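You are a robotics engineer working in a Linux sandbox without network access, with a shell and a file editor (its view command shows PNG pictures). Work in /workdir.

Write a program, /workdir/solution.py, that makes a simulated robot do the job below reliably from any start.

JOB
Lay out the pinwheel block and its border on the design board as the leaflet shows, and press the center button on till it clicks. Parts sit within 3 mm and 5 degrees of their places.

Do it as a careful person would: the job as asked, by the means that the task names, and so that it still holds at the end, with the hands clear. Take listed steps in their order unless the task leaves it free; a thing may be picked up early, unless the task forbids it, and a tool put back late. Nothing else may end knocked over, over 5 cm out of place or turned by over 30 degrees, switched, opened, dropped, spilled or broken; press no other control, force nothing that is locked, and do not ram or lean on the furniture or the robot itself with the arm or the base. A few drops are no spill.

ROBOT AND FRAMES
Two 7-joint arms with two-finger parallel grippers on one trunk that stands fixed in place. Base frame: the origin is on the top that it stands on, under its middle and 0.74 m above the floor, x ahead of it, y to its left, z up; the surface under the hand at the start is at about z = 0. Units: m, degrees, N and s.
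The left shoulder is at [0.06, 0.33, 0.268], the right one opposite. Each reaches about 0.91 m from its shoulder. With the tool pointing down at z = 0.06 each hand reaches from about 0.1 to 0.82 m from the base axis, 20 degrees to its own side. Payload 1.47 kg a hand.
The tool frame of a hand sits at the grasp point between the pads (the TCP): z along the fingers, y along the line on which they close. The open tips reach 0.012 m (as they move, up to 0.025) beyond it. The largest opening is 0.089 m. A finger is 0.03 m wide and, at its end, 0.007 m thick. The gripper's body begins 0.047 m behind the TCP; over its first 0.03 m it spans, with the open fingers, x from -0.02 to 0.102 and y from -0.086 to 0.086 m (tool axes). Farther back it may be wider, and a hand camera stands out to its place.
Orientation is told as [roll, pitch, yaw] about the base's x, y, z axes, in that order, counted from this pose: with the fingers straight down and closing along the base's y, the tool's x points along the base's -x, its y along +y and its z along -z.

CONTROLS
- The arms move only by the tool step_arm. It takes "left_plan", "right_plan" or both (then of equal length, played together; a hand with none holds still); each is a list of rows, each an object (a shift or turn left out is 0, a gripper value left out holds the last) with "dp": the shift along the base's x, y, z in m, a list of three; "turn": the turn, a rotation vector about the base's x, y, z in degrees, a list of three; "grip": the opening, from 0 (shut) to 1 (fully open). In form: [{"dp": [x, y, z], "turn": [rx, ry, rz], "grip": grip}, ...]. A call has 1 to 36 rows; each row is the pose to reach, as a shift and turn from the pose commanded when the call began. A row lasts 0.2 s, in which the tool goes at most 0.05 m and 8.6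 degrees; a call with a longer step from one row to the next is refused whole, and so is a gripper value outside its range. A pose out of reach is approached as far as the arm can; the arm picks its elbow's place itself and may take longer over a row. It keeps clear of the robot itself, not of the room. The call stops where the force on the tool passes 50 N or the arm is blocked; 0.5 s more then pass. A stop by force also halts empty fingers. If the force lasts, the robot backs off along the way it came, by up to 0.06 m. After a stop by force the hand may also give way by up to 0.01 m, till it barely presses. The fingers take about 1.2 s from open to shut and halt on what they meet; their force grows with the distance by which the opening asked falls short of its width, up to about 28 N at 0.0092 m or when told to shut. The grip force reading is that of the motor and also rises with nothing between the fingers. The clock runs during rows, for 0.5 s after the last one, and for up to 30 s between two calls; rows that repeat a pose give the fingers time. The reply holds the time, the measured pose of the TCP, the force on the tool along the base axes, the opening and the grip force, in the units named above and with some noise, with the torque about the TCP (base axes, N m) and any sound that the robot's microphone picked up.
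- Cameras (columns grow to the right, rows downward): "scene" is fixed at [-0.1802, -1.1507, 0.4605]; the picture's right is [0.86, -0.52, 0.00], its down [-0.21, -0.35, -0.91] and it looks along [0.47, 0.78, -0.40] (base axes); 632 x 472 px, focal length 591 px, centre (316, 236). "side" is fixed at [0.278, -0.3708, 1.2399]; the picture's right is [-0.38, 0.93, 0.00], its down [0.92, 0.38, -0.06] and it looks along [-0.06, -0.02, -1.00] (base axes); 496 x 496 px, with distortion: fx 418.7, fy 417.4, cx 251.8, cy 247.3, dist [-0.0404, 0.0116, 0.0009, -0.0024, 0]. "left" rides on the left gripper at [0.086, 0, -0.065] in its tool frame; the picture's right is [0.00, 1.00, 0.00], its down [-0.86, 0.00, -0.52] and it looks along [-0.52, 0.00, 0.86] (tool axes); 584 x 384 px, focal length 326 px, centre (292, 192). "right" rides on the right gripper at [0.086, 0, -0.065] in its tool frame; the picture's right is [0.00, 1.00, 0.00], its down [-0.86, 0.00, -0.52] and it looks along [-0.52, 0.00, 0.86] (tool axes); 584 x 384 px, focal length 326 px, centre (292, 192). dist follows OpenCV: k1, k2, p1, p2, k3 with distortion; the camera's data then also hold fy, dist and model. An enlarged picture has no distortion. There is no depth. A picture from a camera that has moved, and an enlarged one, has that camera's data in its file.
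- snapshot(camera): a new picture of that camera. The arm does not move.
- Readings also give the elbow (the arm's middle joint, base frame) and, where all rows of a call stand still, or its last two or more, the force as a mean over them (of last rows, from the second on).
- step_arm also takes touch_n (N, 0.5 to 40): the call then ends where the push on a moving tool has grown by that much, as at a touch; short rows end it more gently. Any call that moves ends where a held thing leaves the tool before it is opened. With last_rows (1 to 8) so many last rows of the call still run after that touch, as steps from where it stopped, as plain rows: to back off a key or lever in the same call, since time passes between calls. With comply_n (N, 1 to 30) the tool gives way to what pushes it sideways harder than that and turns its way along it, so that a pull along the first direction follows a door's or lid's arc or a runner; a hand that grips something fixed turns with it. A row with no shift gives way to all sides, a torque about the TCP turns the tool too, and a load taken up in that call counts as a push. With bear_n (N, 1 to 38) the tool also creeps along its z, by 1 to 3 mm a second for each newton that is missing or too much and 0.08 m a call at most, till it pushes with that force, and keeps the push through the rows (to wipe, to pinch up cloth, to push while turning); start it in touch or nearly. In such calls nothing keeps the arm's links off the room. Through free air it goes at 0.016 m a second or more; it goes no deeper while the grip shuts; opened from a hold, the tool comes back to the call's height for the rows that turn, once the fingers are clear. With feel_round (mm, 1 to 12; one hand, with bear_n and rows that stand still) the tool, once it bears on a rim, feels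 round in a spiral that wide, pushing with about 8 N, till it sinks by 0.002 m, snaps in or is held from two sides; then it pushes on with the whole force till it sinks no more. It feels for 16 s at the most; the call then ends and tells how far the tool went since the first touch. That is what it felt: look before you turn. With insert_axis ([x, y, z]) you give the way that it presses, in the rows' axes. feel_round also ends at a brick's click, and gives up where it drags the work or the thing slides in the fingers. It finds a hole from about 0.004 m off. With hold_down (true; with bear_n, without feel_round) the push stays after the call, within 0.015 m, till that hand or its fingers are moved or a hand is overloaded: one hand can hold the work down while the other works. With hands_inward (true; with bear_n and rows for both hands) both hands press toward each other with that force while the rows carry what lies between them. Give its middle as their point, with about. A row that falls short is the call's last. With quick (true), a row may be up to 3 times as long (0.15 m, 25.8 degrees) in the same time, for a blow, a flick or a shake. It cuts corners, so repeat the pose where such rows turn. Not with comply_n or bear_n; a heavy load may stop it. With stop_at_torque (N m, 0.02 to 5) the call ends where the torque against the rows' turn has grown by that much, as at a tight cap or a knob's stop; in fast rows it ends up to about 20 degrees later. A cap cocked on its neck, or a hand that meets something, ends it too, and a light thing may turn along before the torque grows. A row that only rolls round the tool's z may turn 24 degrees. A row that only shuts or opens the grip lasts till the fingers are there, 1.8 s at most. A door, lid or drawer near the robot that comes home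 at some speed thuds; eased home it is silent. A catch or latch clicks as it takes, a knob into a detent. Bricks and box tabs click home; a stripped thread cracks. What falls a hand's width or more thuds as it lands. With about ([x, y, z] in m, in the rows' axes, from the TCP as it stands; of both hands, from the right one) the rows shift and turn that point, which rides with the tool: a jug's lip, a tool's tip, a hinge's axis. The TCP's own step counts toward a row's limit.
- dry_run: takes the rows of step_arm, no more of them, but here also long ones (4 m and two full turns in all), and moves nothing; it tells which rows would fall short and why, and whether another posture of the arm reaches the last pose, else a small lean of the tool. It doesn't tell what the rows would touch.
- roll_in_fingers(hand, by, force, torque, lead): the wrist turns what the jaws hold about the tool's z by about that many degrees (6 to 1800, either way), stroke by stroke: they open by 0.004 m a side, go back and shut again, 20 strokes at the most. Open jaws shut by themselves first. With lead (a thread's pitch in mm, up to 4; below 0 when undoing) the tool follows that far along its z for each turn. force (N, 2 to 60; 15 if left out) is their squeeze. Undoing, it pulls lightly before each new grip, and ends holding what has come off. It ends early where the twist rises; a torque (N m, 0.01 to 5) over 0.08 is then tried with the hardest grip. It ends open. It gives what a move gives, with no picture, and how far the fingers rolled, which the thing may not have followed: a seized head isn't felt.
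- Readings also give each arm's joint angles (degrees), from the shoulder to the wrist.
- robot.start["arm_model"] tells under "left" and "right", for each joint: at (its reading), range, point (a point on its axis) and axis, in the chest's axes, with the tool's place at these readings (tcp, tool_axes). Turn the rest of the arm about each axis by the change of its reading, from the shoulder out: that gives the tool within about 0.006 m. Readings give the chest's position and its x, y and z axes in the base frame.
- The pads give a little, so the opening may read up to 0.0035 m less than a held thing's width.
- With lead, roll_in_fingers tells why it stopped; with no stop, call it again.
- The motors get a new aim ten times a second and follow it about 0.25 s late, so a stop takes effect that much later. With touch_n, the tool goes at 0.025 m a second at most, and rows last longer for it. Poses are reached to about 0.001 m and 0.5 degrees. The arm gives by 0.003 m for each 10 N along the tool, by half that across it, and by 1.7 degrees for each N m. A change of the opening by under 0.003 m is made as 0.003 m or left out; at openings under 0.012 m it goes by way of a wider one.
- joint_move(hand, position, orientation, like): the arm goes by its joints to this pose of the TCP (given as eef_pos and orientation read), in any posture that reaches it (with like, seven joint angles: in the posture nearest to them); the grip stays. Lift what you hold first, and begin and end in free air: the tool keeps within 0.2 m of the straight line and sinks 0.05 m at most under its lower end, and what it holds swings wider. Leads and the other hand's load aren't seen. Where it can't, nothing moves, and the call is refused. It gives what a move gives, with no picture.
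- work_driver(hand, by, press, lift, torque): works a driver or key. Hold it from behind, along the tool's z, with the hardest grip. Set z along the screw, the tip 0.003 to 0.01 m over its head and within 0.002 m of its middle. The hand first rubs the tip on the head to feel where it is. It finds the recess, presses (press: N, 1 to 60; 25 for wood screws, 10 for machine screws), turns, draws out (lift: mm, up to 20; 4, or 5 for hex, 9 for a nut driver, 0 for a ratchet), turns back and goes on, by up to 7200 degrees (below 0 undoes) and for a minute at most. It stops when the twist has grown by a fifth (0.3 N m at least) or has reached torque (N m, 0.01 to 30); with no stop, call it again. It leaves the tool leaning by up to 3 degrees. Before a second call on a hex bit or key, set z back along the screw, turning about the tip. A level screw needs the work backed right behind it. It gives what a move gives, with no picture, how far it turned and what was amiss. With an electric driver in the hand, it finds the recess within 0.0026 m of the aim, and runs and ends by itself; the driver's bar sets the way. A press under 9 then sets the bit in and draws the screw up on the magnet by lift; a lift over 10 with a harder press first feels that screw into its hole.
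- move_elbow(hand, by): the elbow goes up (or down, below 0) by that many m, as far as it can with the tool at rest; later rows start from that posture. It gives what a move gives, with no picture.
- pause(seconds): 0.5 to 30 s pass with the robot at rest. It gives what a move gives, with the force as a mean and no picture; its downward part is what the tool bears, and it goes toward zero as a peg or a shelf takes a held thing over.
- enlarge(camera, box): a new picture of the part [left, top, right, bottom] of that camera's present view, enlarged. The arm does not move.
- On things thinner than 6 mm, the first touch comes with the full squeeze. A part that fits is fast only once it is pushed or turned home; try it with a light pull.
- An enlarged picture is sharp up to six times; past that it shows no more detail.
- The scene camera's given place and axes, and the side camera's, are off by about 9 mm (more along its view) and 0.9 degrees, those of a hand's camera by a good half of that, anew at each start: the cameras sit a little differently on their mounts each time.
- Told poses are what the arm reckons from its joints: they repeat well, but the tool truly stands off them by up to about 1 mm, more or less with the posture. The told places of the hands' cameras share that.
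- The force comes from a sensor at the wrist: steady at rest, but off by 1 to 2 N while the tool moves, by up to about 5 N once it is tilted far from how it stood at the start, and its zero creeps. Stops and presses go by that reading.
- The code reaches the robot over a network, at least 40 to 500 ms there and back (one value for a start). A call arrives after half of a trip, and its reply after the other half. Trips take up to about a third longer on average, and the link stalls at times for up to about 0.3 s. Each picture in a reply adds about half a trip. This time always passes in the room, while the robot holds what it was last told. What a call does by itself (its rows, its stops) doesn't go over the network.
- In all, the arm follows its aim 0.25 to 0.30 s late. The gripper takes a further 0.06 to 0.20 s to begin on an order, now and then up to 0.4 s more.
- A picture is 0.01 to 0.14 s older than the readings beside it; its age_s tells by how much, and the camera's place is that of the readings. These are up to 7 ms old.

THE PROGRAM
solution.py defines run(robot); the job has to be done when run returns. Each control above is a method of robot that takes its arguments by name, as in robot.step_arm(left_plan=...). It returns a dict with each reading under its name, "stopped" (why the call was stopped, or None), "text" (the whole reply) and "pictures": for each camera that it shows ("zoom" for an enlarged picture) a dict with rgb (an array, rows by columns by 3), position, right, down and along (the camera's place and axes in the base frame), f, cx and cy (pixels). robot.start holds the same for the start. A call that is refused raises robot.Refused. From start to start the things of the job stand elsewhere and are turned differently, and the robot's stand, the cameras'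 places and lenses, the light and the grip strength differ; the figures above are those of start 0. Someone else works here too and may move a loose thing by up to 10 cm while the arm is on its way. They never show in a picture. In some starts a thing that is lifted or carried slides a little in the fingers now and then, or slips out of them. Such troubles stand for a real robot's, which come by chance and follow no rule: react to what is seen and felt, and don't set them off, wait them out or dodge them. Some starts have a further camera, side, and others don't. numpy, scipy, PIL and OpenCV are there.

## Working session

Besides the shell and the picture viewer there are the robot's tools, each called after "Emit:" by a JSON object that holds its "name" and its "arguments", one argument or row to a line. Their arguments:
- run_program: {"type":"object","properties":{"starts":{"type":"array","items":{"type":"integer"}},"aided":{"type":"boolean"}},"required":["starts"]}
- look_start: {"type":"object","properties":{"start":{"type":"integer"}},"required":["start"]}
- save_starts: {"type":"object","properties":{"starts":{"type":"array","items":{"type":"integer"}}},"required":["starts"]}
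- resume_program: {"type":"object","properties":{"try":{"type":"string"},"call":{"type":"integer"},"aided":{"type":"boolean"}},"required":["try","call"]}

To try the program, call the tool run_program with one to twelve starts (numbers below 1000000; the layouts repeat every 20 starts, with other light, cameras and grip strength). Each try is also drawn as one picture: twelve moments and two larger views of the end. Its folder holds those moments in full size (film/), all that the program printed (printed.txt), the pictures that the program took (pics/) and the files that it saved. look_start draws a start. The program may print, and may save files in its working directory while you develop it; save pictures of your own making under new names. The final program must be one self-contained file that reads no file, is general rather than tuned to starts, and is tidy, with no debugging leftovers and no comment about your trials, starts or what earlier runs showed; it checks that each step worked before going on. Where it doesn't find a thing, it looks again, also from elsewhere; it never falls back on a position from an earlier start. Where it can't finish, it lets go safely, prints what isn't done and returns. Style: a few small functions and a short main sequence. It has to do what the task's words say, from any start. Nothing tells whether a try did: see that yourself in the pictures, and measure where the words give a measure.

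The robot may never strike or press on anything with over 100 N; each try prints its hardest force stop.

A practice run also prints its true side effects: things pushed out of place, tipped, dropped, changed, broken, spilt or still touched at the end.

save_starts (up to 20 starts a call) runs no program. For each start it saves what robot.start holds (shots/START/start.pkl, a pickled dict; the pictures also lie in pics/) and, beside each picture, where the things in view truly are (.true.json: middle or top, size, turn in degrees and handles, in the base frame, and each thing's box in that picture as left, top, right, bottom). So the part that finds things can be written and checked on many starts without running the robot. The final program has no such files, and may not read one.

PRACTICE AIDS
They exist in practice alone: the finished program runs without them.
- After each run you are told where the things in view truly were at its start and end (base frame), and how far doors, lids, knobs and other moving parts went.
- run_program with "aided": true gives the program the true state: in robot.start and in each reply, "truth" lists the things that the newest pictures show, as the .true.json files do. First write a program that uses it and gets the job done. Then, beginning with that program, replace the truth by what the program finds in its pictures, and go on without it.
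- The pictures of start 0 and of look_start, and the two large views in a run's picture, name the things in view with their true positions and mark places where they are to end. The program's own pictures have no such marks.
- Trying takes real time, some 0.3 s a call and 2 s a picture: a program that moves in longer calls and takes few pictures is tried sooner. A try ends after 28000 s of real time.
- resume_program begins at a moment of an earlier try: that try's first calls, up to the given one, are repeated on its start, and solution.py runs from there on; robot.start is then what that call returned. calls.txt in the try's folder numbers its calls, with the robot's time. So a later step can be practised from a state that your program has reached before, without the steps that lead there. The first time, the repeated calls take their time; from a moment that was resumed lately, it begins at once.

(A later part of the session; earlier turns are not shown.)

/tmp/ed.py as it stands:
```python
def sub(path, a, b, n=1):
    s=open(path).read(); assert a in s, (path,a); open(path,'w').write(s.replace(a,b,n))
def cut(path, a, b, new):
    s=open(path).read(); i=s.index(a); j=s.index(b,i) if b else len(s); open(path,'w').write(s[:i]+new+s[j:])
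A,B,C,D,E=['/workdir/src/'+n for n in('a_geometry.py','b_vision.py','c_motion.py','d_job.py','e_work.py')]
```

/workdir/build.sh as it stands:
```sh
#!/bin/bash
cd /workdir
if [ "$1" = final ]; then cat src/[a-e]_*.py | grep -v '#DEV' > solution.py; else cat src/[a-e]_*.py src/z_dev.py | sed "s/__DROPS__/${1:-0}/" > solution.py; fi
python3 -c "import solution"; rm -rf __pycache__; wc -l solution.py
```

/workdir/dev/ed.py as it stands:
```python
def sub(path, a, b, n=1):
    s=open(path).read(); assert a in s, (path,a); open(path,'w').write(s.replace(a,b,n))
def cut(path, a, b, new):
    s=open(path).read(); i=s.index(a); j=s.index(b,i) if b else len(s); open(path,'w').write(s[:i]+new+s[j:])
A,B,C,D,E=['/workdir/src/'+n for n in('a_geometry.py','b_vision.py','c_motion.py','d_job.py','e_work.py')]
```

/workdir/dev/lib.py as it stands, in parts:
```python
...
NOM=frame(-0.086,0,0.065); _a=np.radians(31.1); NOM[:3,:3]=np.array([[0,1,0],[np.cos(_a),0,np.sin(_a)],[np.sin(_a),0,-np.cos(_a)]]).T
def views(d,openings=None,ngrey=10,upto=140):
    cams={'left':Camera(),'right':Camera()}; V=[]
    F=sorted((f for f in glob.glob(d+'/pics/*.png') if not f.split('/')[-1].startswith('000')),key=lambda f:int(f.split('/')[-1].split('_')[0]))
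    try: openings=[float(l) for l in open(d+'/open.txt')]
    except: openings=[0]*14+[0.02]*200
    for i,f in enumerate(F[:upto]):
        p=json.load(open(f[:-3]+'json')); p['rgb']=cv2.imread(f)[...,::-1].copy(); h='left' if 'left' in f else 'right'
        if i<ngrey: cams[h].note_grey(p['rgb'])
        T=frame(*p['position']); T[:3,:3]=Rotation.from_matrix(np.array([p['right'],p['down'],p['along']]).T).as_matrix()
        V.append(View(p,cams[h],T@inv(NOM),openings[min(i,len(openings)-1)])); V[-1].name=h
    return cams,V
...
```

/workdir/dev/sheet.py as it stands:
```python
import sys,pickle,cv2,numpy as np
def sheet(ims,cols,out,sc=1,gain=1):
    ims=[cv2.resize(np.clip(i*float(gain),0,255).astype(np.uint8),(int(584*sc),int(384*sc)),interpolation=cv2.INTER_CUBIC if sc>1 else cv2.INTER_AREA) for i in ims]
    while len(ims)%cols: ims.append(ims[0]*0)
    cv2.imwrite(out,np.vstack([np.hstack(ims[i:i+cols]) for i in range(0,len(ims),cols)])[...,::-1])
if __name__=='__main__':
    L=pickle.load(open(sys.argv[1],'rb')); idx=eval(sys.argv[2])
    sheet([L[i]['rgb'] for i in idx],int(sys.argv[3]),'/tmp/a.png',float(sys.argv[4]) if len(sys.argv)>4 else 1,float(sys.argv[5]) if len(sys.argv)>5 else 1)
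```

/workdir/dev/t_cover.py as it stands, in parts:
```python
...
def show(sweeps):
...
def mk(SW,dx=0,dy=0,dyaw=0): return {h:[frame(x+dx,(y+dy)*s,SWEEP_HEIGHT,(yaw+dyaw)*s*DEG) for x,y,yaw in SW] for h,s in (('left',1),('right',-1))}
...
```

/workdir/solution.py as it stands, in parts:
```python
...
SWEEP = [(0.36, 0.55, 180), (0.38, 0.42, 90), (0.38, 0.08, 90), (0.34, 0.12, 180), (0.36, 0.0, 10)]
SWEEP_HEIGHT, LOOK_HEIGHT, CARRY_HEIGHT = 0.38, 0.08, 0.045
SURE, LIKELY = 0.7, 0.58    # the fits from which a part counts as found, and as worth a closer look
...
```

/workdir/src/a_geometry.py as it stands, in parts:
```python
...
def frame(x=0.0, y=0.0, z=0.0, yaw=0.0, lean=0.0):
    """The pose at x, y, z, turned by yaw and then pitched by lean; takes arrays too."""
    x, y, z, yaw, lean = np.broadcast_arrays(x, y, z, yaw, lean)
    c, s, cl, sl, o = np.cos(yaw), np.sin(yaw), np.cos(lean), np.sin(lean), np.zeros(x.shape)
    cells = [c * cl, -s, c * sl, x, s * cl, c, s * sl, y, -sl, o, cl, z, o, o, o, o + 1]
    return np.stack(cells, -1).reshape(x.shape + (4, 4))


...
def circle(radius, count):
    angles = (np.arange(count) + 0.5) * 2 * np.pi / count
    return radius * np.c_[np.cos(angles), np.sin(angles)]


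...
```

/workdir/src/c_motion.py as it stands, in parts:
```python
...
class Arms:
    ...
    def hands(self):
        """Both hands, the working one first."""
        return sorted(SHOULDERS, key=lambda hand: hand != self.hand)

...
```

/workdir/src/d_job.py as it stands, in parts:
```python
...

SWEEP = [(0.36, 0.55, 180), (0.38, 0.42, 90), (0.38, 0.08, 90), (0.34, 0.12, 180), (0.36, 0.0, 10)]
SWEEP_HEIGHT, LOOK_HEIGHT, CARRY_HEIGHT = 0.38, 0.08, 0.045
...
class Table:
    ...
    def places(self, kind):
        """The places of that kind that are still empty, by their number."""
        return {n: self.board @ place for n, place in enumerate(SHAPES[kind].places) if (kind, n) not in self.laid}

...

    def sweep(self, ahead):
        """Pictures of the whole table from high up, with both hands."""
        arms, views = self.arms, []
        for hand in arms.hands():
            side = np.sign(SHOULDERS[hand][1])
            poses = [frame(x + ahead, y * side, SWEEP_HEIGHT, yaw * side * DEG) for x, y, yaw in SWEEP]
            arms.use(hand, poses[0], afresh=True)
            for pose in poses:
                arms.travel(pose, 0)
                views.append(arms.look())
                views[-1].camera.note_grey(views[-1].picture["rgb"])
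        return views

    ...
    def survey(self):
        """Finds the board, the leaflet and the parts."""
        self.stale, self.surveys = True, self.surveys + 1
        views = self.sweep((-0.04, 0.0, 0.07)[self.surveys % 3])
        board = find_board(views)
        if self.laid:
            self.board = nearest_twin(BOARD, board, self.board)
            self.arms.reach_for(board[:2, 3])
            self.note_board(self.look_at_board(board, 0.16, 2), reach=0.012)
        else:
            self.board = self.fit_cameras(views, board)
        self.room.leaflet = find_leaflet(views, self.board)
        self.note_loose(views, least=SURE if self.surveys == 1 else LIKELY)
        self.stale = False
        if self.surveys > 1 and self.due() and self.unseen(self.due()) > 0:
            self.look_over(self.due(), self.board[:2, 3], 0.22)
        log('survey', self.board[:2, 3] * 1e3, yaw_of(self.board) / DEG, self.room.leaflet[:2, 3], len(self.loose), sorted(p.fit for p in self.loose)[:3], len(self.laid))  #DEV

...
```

```bash
cd /workdir && cat src/b_vision.py; cat dev/t_cover.py
```

```text
# ---------------------------------------------------------------- pictures

FINGER = np.array([(x * side, y, z) for side in (-1, 1) for x, y, z in
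                   [(0.013, 0, -0.025), (0.013, 0.007, -0.025), (0.016, 0.015, -0.008),
                    (0.018, -0.001, 0.035), (0.018, 0.021, 0.035)]])


class Camera:
    """What is learnt about a hand camera: how it sits on its mount and how it shows the table."""

    def __init__(self):
        self.mount = np.eye(4)
        self.greys = []

    def note_grey(self, rgb):
        pixels = cv2.blur(rgb, (5, 5))[:240:4, ::4].reshape(-1, 3) + 1.0
        red, blue = np.log(pixels[:, 0] / pixels[:, 1]), np.log(pixels[:, 1] / pixels[:, 2])
        self.greys.append(pixels[(abs(red) < 0.25) & (abs(blue) < 0.2) & (pixels[:, 1] > 60)])
        self.grey = np.median(np.vstack(self.greys + [[(128, 128, 128)]]), 0).astype(np.float32)


class View:
    """One picture of a hand camera."""

    def __init__(self, picture, camera, hand, opening):
        self.picture, self.camera, self.hand = picture, camera, hand
        self.told = frame(*picture["position"])
        axes = np.column_stack([picture[axis] for axis in ("right", "down", "along")])
        self.told[:3, :3] = Rotation.from_matrix(axes).as_matrix()
        self.colours = {}
        self.fingers = [carry(hand, (FINGER + (0, opening / 2, 0)) * (1, side, 1)) for side in (-1, 1)]

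    @property
    def pose(self):
        return self.told @ self.camera.mount

    @property
    def rgb(self):
        return self.picture["rgb"].astype(np.float32) / self.camera.grey

    def pixels(self, points):
        local = (points - self.pose[:3, 3]) @ self.pose[:3, :3]
        centre = np.array([self.picture["cx"], self.picture["cy"]]) - 0.5
        return centre + self.picture["f"] * local[..., :2] / np.maximum(local[..., 2:], 0.01)

    def ground(self, pixels, z):
        """Where the rays through these pixels meet the height z."""
        centre = np.array([self.picture["cx"], self.picture["cy"]]) - 0.5
        rays = at_height((pixels - centre) / self.picture["f"], 1) @ self.pose[:3, :3].T
        return self.pose[:3, 3] + rays * (z - self.pose[2, 3]) / np.minimum(rays[:, 2:], -0.1)

    def reaches(self, points):
        """Whether these points on the table are near enough to make out a part there."""
        return norm(points[..., :2] - self.pose[:2, 3], axis=-1) < 1.6 * self.pose[2, 3]

    def sample(self, image, points):
        pixels = self.pixels(points).astype(np.float32)
        return np.concatenate([cv2.remap(image, pixels[i:i + 30000], None, cv2.INTER_LINEAR)
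                               for i in range(0, len(pixels), 30000)])

    def free(self, covers=()):
        """1 where neither the fingers nor the covering solids are in the way, else 0."""
        mask = np.ones(self.picture["rgb"].shape[:2], np.float32)
        for solid in [*self.fingers, *covers]:
            cv2.fillConvexPoly(mask, cv2.convexHull(self.pixels(solid).round().astype(np.int32)), 0)
        return cv2.erode(mask, np.ones((7, 7)), borderValue=0)

    def colour(self, name):
        """How much each pixel looks like that colour, from -1 to 1."""
        maps = self.colours
        if not maps:
            r, g, b = cv2.split(cv2.GaussianBlur(self.rgb, (0, 0), 0.8) + 0.03)
            red, yellow = np.log(r / g), np.log(g / b)
            maps["orange"] = ramp(red, 0.4, 0.65) * ramp(yellow, 0.6, 0.95)
            maps["red"] = ramp(red, 0.3, 0.5) * ramp(yellow, 0.5, 0.3)
            maps["black"] = ramp(r, 0.38, 0.26) * ramp(red, 0.5, 0.35)
            maps["wood"] = ramp(yellow, 0.12, 0.25) * ramp(red, 0.03, 0.12) * (1 - sum(maps.values())).clip(0)
            maps["any"] = sum(maps.values()).clip(0, 1)
        return 2 * maps[name] - 1


def match(views, colour, poses, inside, outside, covers=(), weight=0.5):
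    """For each pose, from -1 to 1: how well the colour shows on its inside points and not outside."""
    points = carry(poses, np.vstack([inside, outside]))
    total = seen = 0
    for view in views:
        free = view.free(covers)
        values = view.sample(np.dstack([view.colour(colour) * free, free]), points)
        total, seen = total + values[..., 0], seen + values[..., 1]
    shown = total / np.maximum(seen, 1)
    return weight * shown[:, :len(inside)].mean(1) - (1 - weight) * shown[:, len(inside):].mean(1)


def beside_edges(edges, distance, z):
    return at_height(edges[:, :2] + distance * edges[:, 2:4], z)


def edge_gaps(view, shape, pose, reach, covers):
    """The shape's outline in sight: its points, their normals, the gaps from them to the
    nearest edges in the picture, how clear those edges are and the size of a pixel there."""
    if len(shape.edges) == 0:
        return np.zeros((0, 9))
    eye = carry(inv(pose), view.pose[None, :3, 3])[0]
    spot, normal, (top, bottom, rounding) = shape.edges[:, :2], shape.edges[:, 2:4], shape.edges[:, 4:].T
    facing = ((eye[:2] - spot) * normal).sum(1) > 0
    rounding = np.where(facing, np.minimum(rounding, 0.001), rounding)
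    core = np.c_[spot - rounding[:, None] * normal, np.where(facing, bottom + rounding, top - rounding)]
    along = at_height(normal[:, ::-1] * (-1, 1), 0)
    out = np.cross(along, eye - core)
    out /= norm(out, axis=1)[:, None]
    points = carry(pose, core + rounding[:, None] * out)
    seen = view.sample(view.free(covers), points[:, None])[:, 0] > 0.99
    if seen.sum() < 5:
        return np.zeros((0, 9))
    points, out, along = points[seen], out[seen] @ pose[:3, :3].T, along[seen] @ pose[:3, :3].T
    pixel = 1e-4 / norm(view.pixels(points + 1e-4 * out) - view.pixels(points), axis=1)
    span = max(2.5, reach / np.median(pixel))
    steps = np.arange(-np.ceil(span) - 2, np.ceil(span) + 2.1, 0.5)
    lines = points[:, None] + (pixel[:, None] * steps)[..., None] * out[:, None]
    signal = np.minimum(view.rgb @ np.float32(shape.contrast[:3]), shape.contrast[3])
    profile = sum(view.sample(signal, lines + (k * pixel[:, None] * along)[:, None]) for k in (-1.5, 0, 1.5)) / 3
    drop = -2 * gaussian_filter1d(profile, 1.6, axis=1, order=1)
    best = (drop * np.exp(-0.7 * (steps / span) ** 2))[:, 3:-3].argmax(1) + 3
    before, peak, after = (drop[np.arange(len(best)), best + k] for k in (-1, 0, 1))
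    fine = np.clip((before - after) / np.minimum(2 * (before - 2 * peak + after), -1e-9), -1, 1)
    return np.c_[points, out, (steps[best] + 0.5 * fine) * pixel, ramp(peak, 0.008, 0.025), pixel]


def refine(views, shape, pose, reach, height=1e-5, tilt=1e-5, covers=(), also=()):
    """Fits the shape's outline to the edges within reach, and with it further shapes, each with its covers;
    height and tilt tell how unsure the pose is in those. Returns the pose and the share of the outline
    in sight that lies on an edge."""
    slack, moved = np.array([0.02, 0.02, height, tilt, tilt, 0.3]), np.zeros(6)
    for reach in np.r_[np.geomspace(reach, 0.001, 4), 0.001]:
        rows = np.vstack([edge_gaps(view, outline, pose, reach, hidden) for view in views
                          for outline, hidden in [(shape, covers), *also]])
        if len(rows) == 0:
            return pose, 0.0
        points, out, (gap, clear, pixel) = rows[:, :3], rows[:, 3:6], rows[:, 6:].T
        slopes = np.c_[out, np.cross(points - pose[:3, 3], out)]
        noise, step = 0.0003 + 0.5 * pixel, np.zeros(6)
        for _ in range(10):
            weight = clear / noise ** 2 / (1 + ((gap - slopes @ step) / np.maximum(reach / 4, noise / 2)) ** 2)
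            step = np.linalg.solve((slopes.T * weight) @ slopes + np.diag(slack ** -2),
                                   slopes.T @ (weight * gap) - moved / slack ** 2)
        moved, pose = moved + step, nudged(pose, step)
    return pose, np.mean(clear * (abs(gap - slopes @ step) < noise))


def calibrate(views, board, least):
    """Fits the cameras' mounts to where the views show the board, which at least so many
    cameras have to see; returns the board's pose."""
    cameras, sights = list({view.camera: None for view in views}), []
    for view in views:
        if view.sample(view.free(), carry(board, at_height(circle(0.1, 16), 0))[:, None]).mean() > 0.4:
            rough = refine([view], BOARD, board, 0.012, 0.002, 0.005)[0]
            pose, fit = refine([view], BOARD, rough, 0.004, 0.01, 0.03)
            if fit > 0.6:
                sights.append((view, inv(view.pose) @ pose))
    if len({view.camera for view, _ in sights}) < least:
        raise Trouble("the board is not in sight")

    def errors(values):
        for camera, step in zip(cameras, values[3:].reshape(-1, 6)):
            camera.mount = nudged(np.eye(4), step)
        board = frame(*values[:2], 0, values[2])
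        misses = [step_between(board, view.pose @ seen) / (view.pose[2, 3] / 0.2) for view, seen in sights]
        return np.r_[(misses / np.array([1, 1, 0.3, 2, 2, 2]) * 1000).ravel(), values[3:] / 0.008]

    best = least_squares(errors, np.r_[board[:2, 3], yaw_of(board), np.zeros(6 * len(cameras))],
                         loss="soft_l1", x_scale=0.001).x
    errors(best)
    return frame(*best[:2], 0, best[2])


def find_board(views):
    """A rough pose of the board: the square of its size that stands out most from the table."""
    rim = edge_points(BOARD.corners, 0, 0, 0, 0)[::8]
    inside = np.vstack([beside_edges(rim, -d, RIM_TOP) for d in (0.015, 0.07)])
    outside = beside_edges(rim, 0.015, 0.005)
    poses = frame(*grid(np.arange(0.15, 0.65, 0.02), np.arange(-0.6, 0.6, 0.02), 0, np.arange(-40, 50, 10) * DEG))
    rough = poses[match(views, "any", poses, inside, outside).argmax()]
    near = np.arange(-0.02, 0.021, 0.004)
    poses = rough @ frame(*grid(near, near, 0, np.arange(-10, 11, 2) * DEG))
    inside, outside = beside_edges(rim, -0.008, RIM_TOP), beside_edges(rim, 0.008, 0.005)
    return poses[match(views, "any", poses, inside, outside).argmax()]


def find_leaflet(views, board):
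    """The pose of the leaflet's foot behind the board, by its drawings."""
    drawings = [(0.06, 0.065, 0.04), (0.165, 0.071, 0.025), (0.266, 0.058, 0.042), (0.37, 0.058, 0.02),
                (0.057, 0.193, 0.015), (0.368, 0.193, 0.02)]
    inside = np.vstack([on_card(*(np.array(grid(*[[-half, 0, half]] * 2)).T + middle).T)
                        for *middle, half in drawings])
    outside = np.vstack([on_card(*grid([0.004, 0.113, 0.212, 0.322, 0.42], np.linspace(0.02, 0.23, 7))),
                         on_card(np.linspace(0.02, 0.4, 12), 0.147)])
    best = frame(*board[:2, 3]) @ frame(RIM + 0.09)
    for reach in ((0.10, 0.35, 15 * DEG), (0.015, 0.015, 4 * DEG)):
        counts = (17, 57, 9) if reach[0] > 0.05 else (9, 9, 9)
        x, y, yaw = (np.linspace(-r, r, n) for r, n in zip(reach, counts))
        poses = best @ frame(*grid(x, y, 0, yaw))
        scores = match(views, "any", poses, inside, outside)
        best = poses[scores.argmax()]
    if scores.max() < 0.3:
        raise Trouble("the leaflet is not in sight")
    return best


def middle_points(kind):
    """Points round a part's middle that show its colour, and points that do not."""
    if kind == "button":
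        return at_height(circle(0.01, 12), BUTTON_TOP), at_height(circle(0.026, 12), BUTTON_TOP / 2)
    return at_height(circle(0.016, 16), PART_TOP), at_height(circle(0.004, 6), KNOB_TOP - 0.002)


def colour_fit(views, shape, poses, covers):
    inside, outside = (beside_edges(shape.edges, d, shape.top * 0.8) for d in (-0.004, 0.005))
    inside = np.vstack([inside] + [at_height(shape.corners * 0.78, shape.top)] * 3)
    return match(views, shape.colour, poses, inside, outside, covers, weight=0.75)


def offset_from(view, kind, place, covers):
    """How far the knob, or the button, shows from that place, and how clearly it shows."""
    shape, near, ring = SHAPES[kind], np.arange(-0.006, 0.0061, 0.0005), circle(1, 32)
    knob, button = (KNOB_RADIUS, PART_TOP + 0.001, KNOB_TOP - 0.001), (BUTTON_RADIUS, 0, BUTTON_TOP - 0.002)
    radius, low, high = button if kind == "button" else knob
    facing = ring @ carry(inv(place), view.pose[None, :3, 3])[0, :2] > 0
    inner, outer = (np.c_[ring * (radius + d), np.where(facing, low, high)] for d in (-0.001, 0.001))
    poses = place @ frame(*grid(near, near))
    scores = match([view], shape.colour, poses, *((inner, outer) if kind == "button" else (outer, inner)), covers)
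    best = poses[scores > scores.max() - 0.03].mean(0)
    face = match([view], shape.colour, place[None], beside_edges(shape.edges, -0.005, shape.top), inner, covers, 1)
    return apart(best, place), min(scores.max(), face[0])


def peaks(poses, scores, least):
    """The poses that score best in their neighbourhood, best first, with their scores."""
    while scores.max() > least:
        pose = poses[scores.argmax()]
        yield pose, scores.max()
        scores = np.where(apart(poses, pose) < 0.022, least, scores)


def guess_poses(view, kind, board, covers):
    """Rough poses of the parts of that kind that the view shows lying flat on the table."""
    shape, near = SHAPES[kind], np.arange(-0.006, 0.0061, 0.002)
    middle = view.colour("orange" if kind == "button" else "wood") * view.free(covers)
    spots = view.ground(np.argwhere(middle[::2, ::2] > 0)[:, ::-1] * 2, BUTTON_TOP if kind == "button" else KNOB_TOP)
    spots = np.unique((spots[:, :2] / 0.002).round(), axis=0) * 0.002
    spots = spots[view.reaches(spots) & (off_board(board, spots) > 0.01)]
    if len(spots) == 0:
        return
    poses = frame(*spots.T)
    for spot, _ in peaks(poses, match([view], shape.colour, poses, *middle_points(kind), covers), 0.45):
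        guesses = spot @ frame(*grid(near, near, 0, np.arange(0, 360 / shape.symmetry, 6) * DEG))
        fits = colour_fit([view], shape, guesses, covers)
        if fits.max() > 0.6:
            yield guesses[fits.argmax()]


def measure(view, kind, guess, covers):
    pose, edge_fit = refine([view], SHAPES[kind], guess, 0.004, covers=covers)
    return Part(kind, pose, (edge_fit + colour_fit([view], SHAPES[kind], np.array([guess, pose]), covers).max()) / 2)


def distinct(parts):
    """The part that fits best at each spot, best first."""
    kept = []
    for part in sorted(parts, key=lambda part: -part.fit):
        if all(apart(part.pose, other.pose) > 0.025 for other in kept):
            kept.append(part)
    return kept


def neighbours(part, others):
    """The solids of the patches that lie so near that they may blend with the part's outline."""
    near = [other for other in others if other.kind != "button" and 0.025 < apart(part.pose, other.pose) < 0.1]
    return [solid for other in near for solid in solids(other.kind, other.pose)]


def find_parts(view, kinds, board, covers):
    """The parts of these kinds that the view shows lying flat on the table, alone or side by side."""
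    guesses = [(kind, guess) for kind in kinds for guess in guess_poses(view, kind, board, covers)]
    parts = [measure(view, kind, guess, covers) for kind, guess in guesses]
    best = distinct(parts)
    for part, (kind, guess) in zip(parts, guesses):
        yield part
        if part.fit < 0.9 and neighbours(part, best):
            yield measure(view, kind, guess, covers + neighbours(part, best))


def find_fallen(views, kind, spot, covers):
    """The parts of that kind near that x, y, however they lie on other things, from several views."""
    shape, near = SHAPES[kind], np.arange(-0.15, 0.151, 0.003)
    poses = frame(*spot) @ frame(*grid(near, near, np.arange(0, 0.04, 0.003)))
    scores = match(views, shape.colour, poses, *middle_points(kind), covers)
    side, tilt, yaw = grid(np.arange(0, 360, 30), [0, 8, 16, 24, 32], np.arange(0, 360 / shape.symmetry, 8))
    turns = frame(z=0.015, yaw=side * DEG, lean=tilt * DEG) @ frame(z=-0.015, yaw=(yaw - side) * DEG)
    for middle, score in peaks(poses, scores, 0.55):
        fits = colour_fit(views, shape, middle @ turns, covers) - tilt / 1000
        knob = carry(middle, np.array([(0, 0, KNOB_TOP)]))[None]
        if fits.max() < 0.55 or sum(view.sample(view.free(covers), knob)[0, 0] for view in views) < 1.5:
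            continue
        guesses = middle @ turns[(-fits).argsort()[:6]]
        refined = [refine(views, shape, guess, 0.005, 0.004, 0.15, covers) for guess in guesses]
        pose, edge_fit = max(refined, key=lambda found: found[1])
        log('  fallen', middle[:3, 3] * 1e3, score, fits.max(), edge_fit, pose[:3, 3] * 1e3, np.arccos(pose[2, 2]) / DEG)  #DEV
        yield Part(kind, pose, (score + edge_fit + fits.max()) / 3)
exec(open('/workdir/dev/lib.py').read())
import os
CAL={}
for f in sorted(glob.glob('/tmp/cal_*.pkl')): CAL[int(f.split('start')[-1][:-4])%20]=pickle.load(open(f,'rb'))
RGB=np.zeros((384,584,3),np.uint8)
def fake(pose):
    T=pose@NOM; return View(dict(position=T[:3,3],right=T[:3,0],down=T[:3,1],along=T[:3,2],rgb=RGB,f=326,cx=292,cy=192),Camera(),pose,0)
POSTSOL=[np.vstack([at_height(circle(r,12)+(x,y),z) for z in (0,0.3)]) for x,y,r in POSTS]
X,Y=np.meshgrid(np.arange(0,0.72,0.01),np.arange(0.9,-0.9,-0.01),indexing='ij'); S=np.c_[X.ravel(),Y.ravel()]
RING=np.concatenate([S[:,None]+np.vstack([circle(0.028,8),[(0,0)]]),np.full((len(S),9,1),0.009)],-1)
def seen(poses,room):
    n=0
    for p in poses:
        v=fake(p); cov=[room.card()]+[s for s in POSTSOL if ((s-v.pose[:3,3])@v.pose[:3,2]).min()>0.02]
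        n=n+(v.sample(v.free(cov),RING).min(1)>0.99)*v.reaches(S)
    return n
def region(c,room):
    L=c['leaflet']; q=(S-L[:2,3])@L[:2,:2]
    return (abs(S[:,1]-c['board'][1,3])<0.62)&(S[:,1]>-0.82)&(S[:,0]<0.68)&(off_board(c['board'],S)>0.03)&~((q[:,0]>-0.03)&(abs(q[:,1])<CARD_WIDTH/2+0.035))&np.all([np.hypot(S[:,0]-x,S[:,1]-y)>r+0.035 for x,y,r in POSTS],0)
def show(sweeps):
    ims=[]; tot=[]; worst=0
    for k,c in sorted(CAL.items()):
        room=Room(); room.leaflet=c['leaflet']; room.take_in([c['board'][:2,3]]); R=region(c,room); im=np.zeros((len(S),3),np.uint8); im[R]=(255,0,0); left=R.copy(); row=[]
        for i,sw in enumerate(sweeps):
            n=seen([p for h in sw for p in sw[h]],room); new=left&(n>0); im[new]=[(200,200,200),(255,255,0),(255,160,0),(0,200,255)][min(i,3)]; left&=~new; row.append(left.sum())
            worst=max(worst,*[room.strain(h,np.array(sw[h])).max() for h in sw])
        tot.append(row); im=cv2.resize(im.reshape(*X.shape,3)[::-1],None,fx=2.4,fy=2.4,interpolation=cv2.INTER_NEAREST); cv2.putText(im,str(k),(2,16),0,.6,(0,255,0),2); ims.append(im)
    print('blind cm2 mean',np.mean(tot,0),'max',np.max(tot,0),'worst strain',worst); sheet(ims,4,'/tmp/a.png',1)
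def mk(SW,dx=0,dy=0,dyaw=0): return {h:[frame(x+dx,(y+dy)*s,SWEEP_HEIGHT,(yaw+dyaw)*s*DEG) for x,y,yaw in SW] for h,s in (('left',1),('right',-1))}
if __name__=='__main__':
    print(sorted(CAL)); show([mk(SWEEP,0),mk(SWEEP,0.07),mk(SWEEP,-0.04)])
```

```bash
cd /workdir && python3 - <<'E'
exec(open('/workdir/dev/ed.py').read())
sub(D,'SWEEP = [(0.36, 0.55, 180), (0.38, 0.42, 90), (0.38, 0.08, 90), (0.34, 0.12, 180), (0.36, 0.0, 10)]',
      'SWEEP = [(0.38, 0.6, -20), (0.36, 0.55, 180), (0.38, 0.42, 90), (0.38, 0.08, 90), (0.34, 0.12, 180), (0.36, 0.0, 10)]')
sub(D,'''    def sweep(self, ahead):
        """Pictures of the whole table from high up, with both hands."""
        arms, views = self.arms, []
''','''    def sweep(self):
        """Pictures of the whole table from high up, with both hands, each time from somewhat other places."""
        arms, views = self.arms, []
        ahead, out = circle(0.08, 13)[5 * self.surveys % 13] * (self.surveys > 1)
''')
sub(D,'frame(x + ahead, y * side, SWEEP_HEIGHT','frame(x + ahead, (y + out) * side, SWEEP_HEIGHT')
sub(D,'views = self.sweep((-0.04, 0.0, 0.07)[self.surveys % 3])','views = self.sweep()')
E
cat > /tmp/t.py <<'E'
exec(open('/workdir/dev/t_cover.py').read().split("if __name__")[0])
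for s in range(1,9): print(s, circle(0.08,13)[5*s%13]*(s>1))
show([mk(SWEEP,*(circle(0.08,13)[5*s%13]*(s>1))) for s in range(1,15)])
E
python3 /tmp/t.py
```

```text
1 [-0.  0.]
2 [ 0.03 -0.07]
3 [0.03 0.07]
4 [-0.07 -0.04]
5 [ 0.08 -0.02]
6 [-0.05  0.07]
7 [-0.01 -0.08]
8 [0.06 0.05]
blind cm2 mean [76.22 63.72 18.17 18.17 15.17 15.17 15.17 14.94 13.94 13.67 13.67 13.67 13.33 13.33] max [109  97  38  38  28  28  28  28  27  27  27  27  25  25] worst strain 0.14283377734312536
```

```bash
cd /workdir && python3 - <<'E'
exec(open('/workdir/dev/ed.py').read())
sub(D,'''        ahead, out = circle(0.08, 13)[5 * self.surveys % 13] * (self.surveys > 1)
''','''        ahead, out = SWEEP_SHIFTS[(self.surveys - 1) % len(SWEEP_SHIFTS)]
''')
sub(D,'SWEEP_HEIGHT, LOOK_HEIGHT','SWEEP_SHIFTS = np.vstack([(0, 0), circle(0.08, 5)])\nSWEEP_HEIGHT, LOOK_HEIGHT')
E
cat > /tmp/t.py <<'E'
exec(open('/workdir/dev/t_cover.py').read().split("if __name__")[0])
show([mk(SWEEP,*s) for s in SWEEP_SHIFTS])
E
python3 /tmp/t.py; ./build.sh final; grep -nE "DEV|log\(|Spy" solution.py; awk 'length>120' solution.py; diff final_035.py solution.py
```

```text
blind cm2 mean [76.22 36.94 20.72 18.67 15.72 14.33] max [109  55  37  35  30  28] worst strain 0.13899648285674843
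1279 solution.py
232:        red, blue = np.log(pixels[:, 0] / pixels[:, 1]), np.log(pixels[:, 1] / pixels[:, 2])
288:            red, yellow = np.log(r / g), np.log(g / b)
791c791,792
< SWEEP = [(0.36, 0.55, 180), (0.38, 0.42, 90), (0.38, 0.08, 90), (0.34, 0.12, 180), (0.36, 0.0, 10)]
---
> SWEEP = [(0.38, 0.6, -20), (0.36, 0.55, 180), (0.38, 0.42, 90), (0.38, 0.08, 90), (0.34, 0.12, 180), (0.36, 0.0, 10)]
> SWEEP_SHIFTS = np.vstack([(0, 0), circle(0.08, 5)])
841,842c842,843
<     def sweep(self, ahead):
<         """Pictures of the whole table from high up, with both hands."""
---
>     def sweep(self):
>         """Pictures of the whole table from high up, with both hands, each time from somewhat other places."""
843a845
>         ahead, out = SWEEP_SHIFTS[(self.surveys - 1) % len(SWEEP_SHIFTS)]
846c848
<             poses = [frame(x + ahead, y * side, SWEEP_HEIGHT, yaw * side * DEG) for x, y, yaw in SWEEP]
---
>             poses = [frame(x + ahead, (y + out) * side, SWEEP_HEIGHT, yaw * side * DEG) for x, y, yaw in SWEEP]
873c875
<         views = self.sweep((-0.04, 0.0, 0.07)[self.surveys % 3])
---
>         views = self.sweep()
```

View /tmp/a.png

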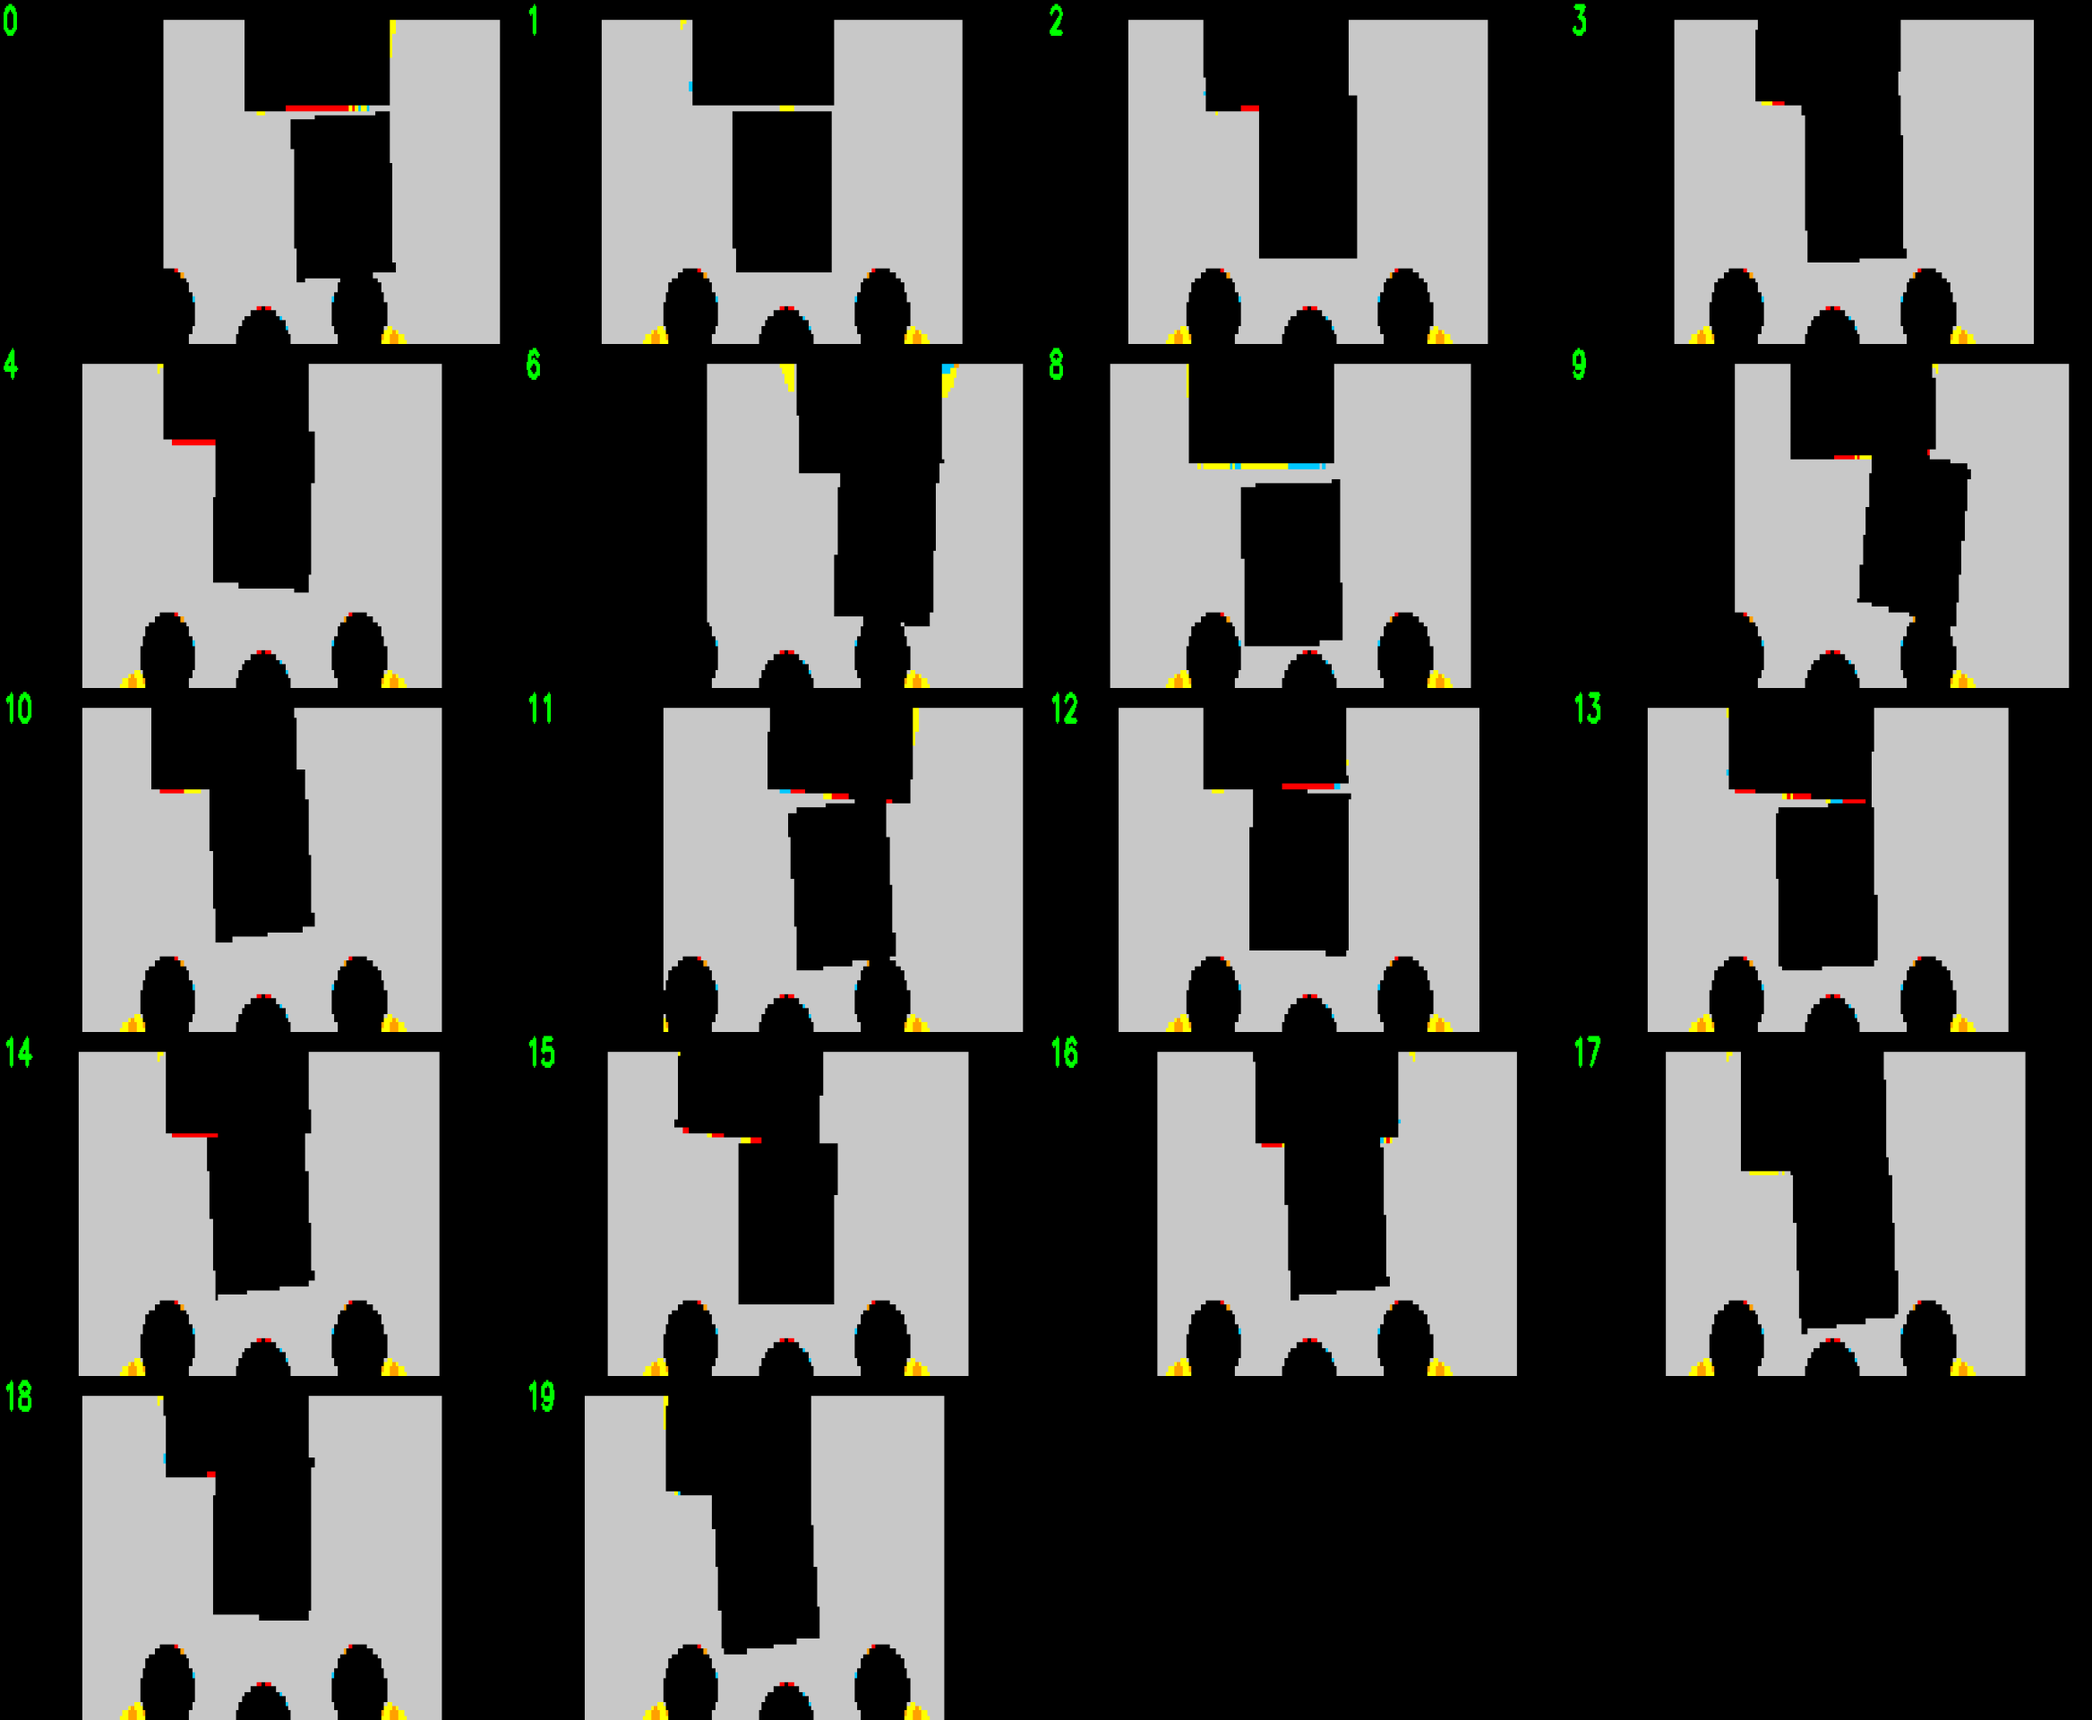

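Emit:
{"name": "run_program", "arguments": {
  "starts": [127]
}}

```text
start 127: the program ran to its end; ended at 657 s after 471 calls; force stops 0; side effects: none; picture: runs/036_start127/film.png
truly, at the start (base frame, m): design board middle [0.275, -0.022, 0.014], turned -86.0 degrees; red triangle patch middle [0.207, 0.201, 0.012], turned -88.0 degrees; red triangle patch middle [0.271, 0.197, 0.012], turned 89.0 degrees; red triangle patch middle [0.379, 0.216, 0.012], turned 54.0 degrees; red triangle patch middle [0.332, 0.479, 0.012], turned -160.0 degrees; black triangle patch middle [0.267, -0.257, 0.012], turned -99.0 degrees; black triangle patch middle [0.061, -0.153, 0.012], turned 74.0 degrees; black triangle patch middle [0.455, -0.269, 0.012], turned 86.0 degrees; black triangle patch middle [0.361, -0.272, 0.012], turned 86.0 degrees; orange border strip middle [0.227, 0.309, 0.012], turned -98.0 degrees; orange border strip middle [0.262, 0.39, 0.012], turned -91.0 degrees; orange border strip middle [0.251, -0.382, 0.012], turned -96.0 degrees; orange border strip middle [0.26, -0.46, 0.012], turned -89.0 degrees; black corner square middle [0.403, 0.324, 0.012], turned 142.0 degrees; black corner square middle [0.582, 0.333, 0.012], turned 110.0 degrees; black corner square middle [0.381, -0.381, 0.012], turned -70.0 degrees
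truly, at the end (base frame, m): design board middle [0.275, -0.022, 0.014], turned -86.0 degrees; red triangle patch middle [0.316, -0.061, 0.021], turned -86.0 degrees; red triangle patch middle [0.235, 0.016, 0.021], turned 94.0 degrees; red triangle patch middle [0.313, 0.018, 0.021], turned 4.0 degrees; red triangle patch middle [0.237, -0.062, 0.021], turned -176.0 degrees; black triangle patch middle [0.318, -0.058, 0.021], turned -86.0 degrees; black triangle patch middle [0.31, 0.021, 0.021], turned 4.0 degrees; black triangle patch middle [0.24, -0.065, 0.021], turned -177.0 degrees; black triangle patch middle [0.232, 0.012, 0.021], turned 94.0 degrees; orange border strip middle [0.268, 0.08, 0.021], turned -86.0 degrees; orange border strip middle [0.377, -0.015, 0.021], turned -176.0 degrees; orange border strip middle [0.282, -0.124, 0.021], turned -86.0 degrees; orange border strip middle [0.174, -0.029, 0.021], turned 4.0 degrees; black corner square middle [0.37, 0.085, 0.021], turned 94.0 degrees; black corner square middle [0.167, 0.072, 0.021], turned 4.0 degrees; black corner square middle [0.383, -0.116, 0.021], turned -86.0 degrees
Done: all parts sit in their places and the button clicked.
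```

```bash
cd /workdir && cp solution.py final_036.py && rm -rf src_bak_036 && cp -r src src_bak_036 && md5sum solution.py && sed -i 's/ngrey=10/ngrey=12/; s/V\[:10\]/V[:12]/g; s/V\[:16\]/V[:18]/g; s/\[0\]\*14/[0]*18/' dev/lib.py && sed -i 's/V\[:10\]/V[:12]/g; s/V\[:16\]/V[:18]/g; s/upto=16/upto=18/' dev/t_final.py
```

```text
c1a0570cbdc8cfcbaf2d0f523225876d  solution.py
```

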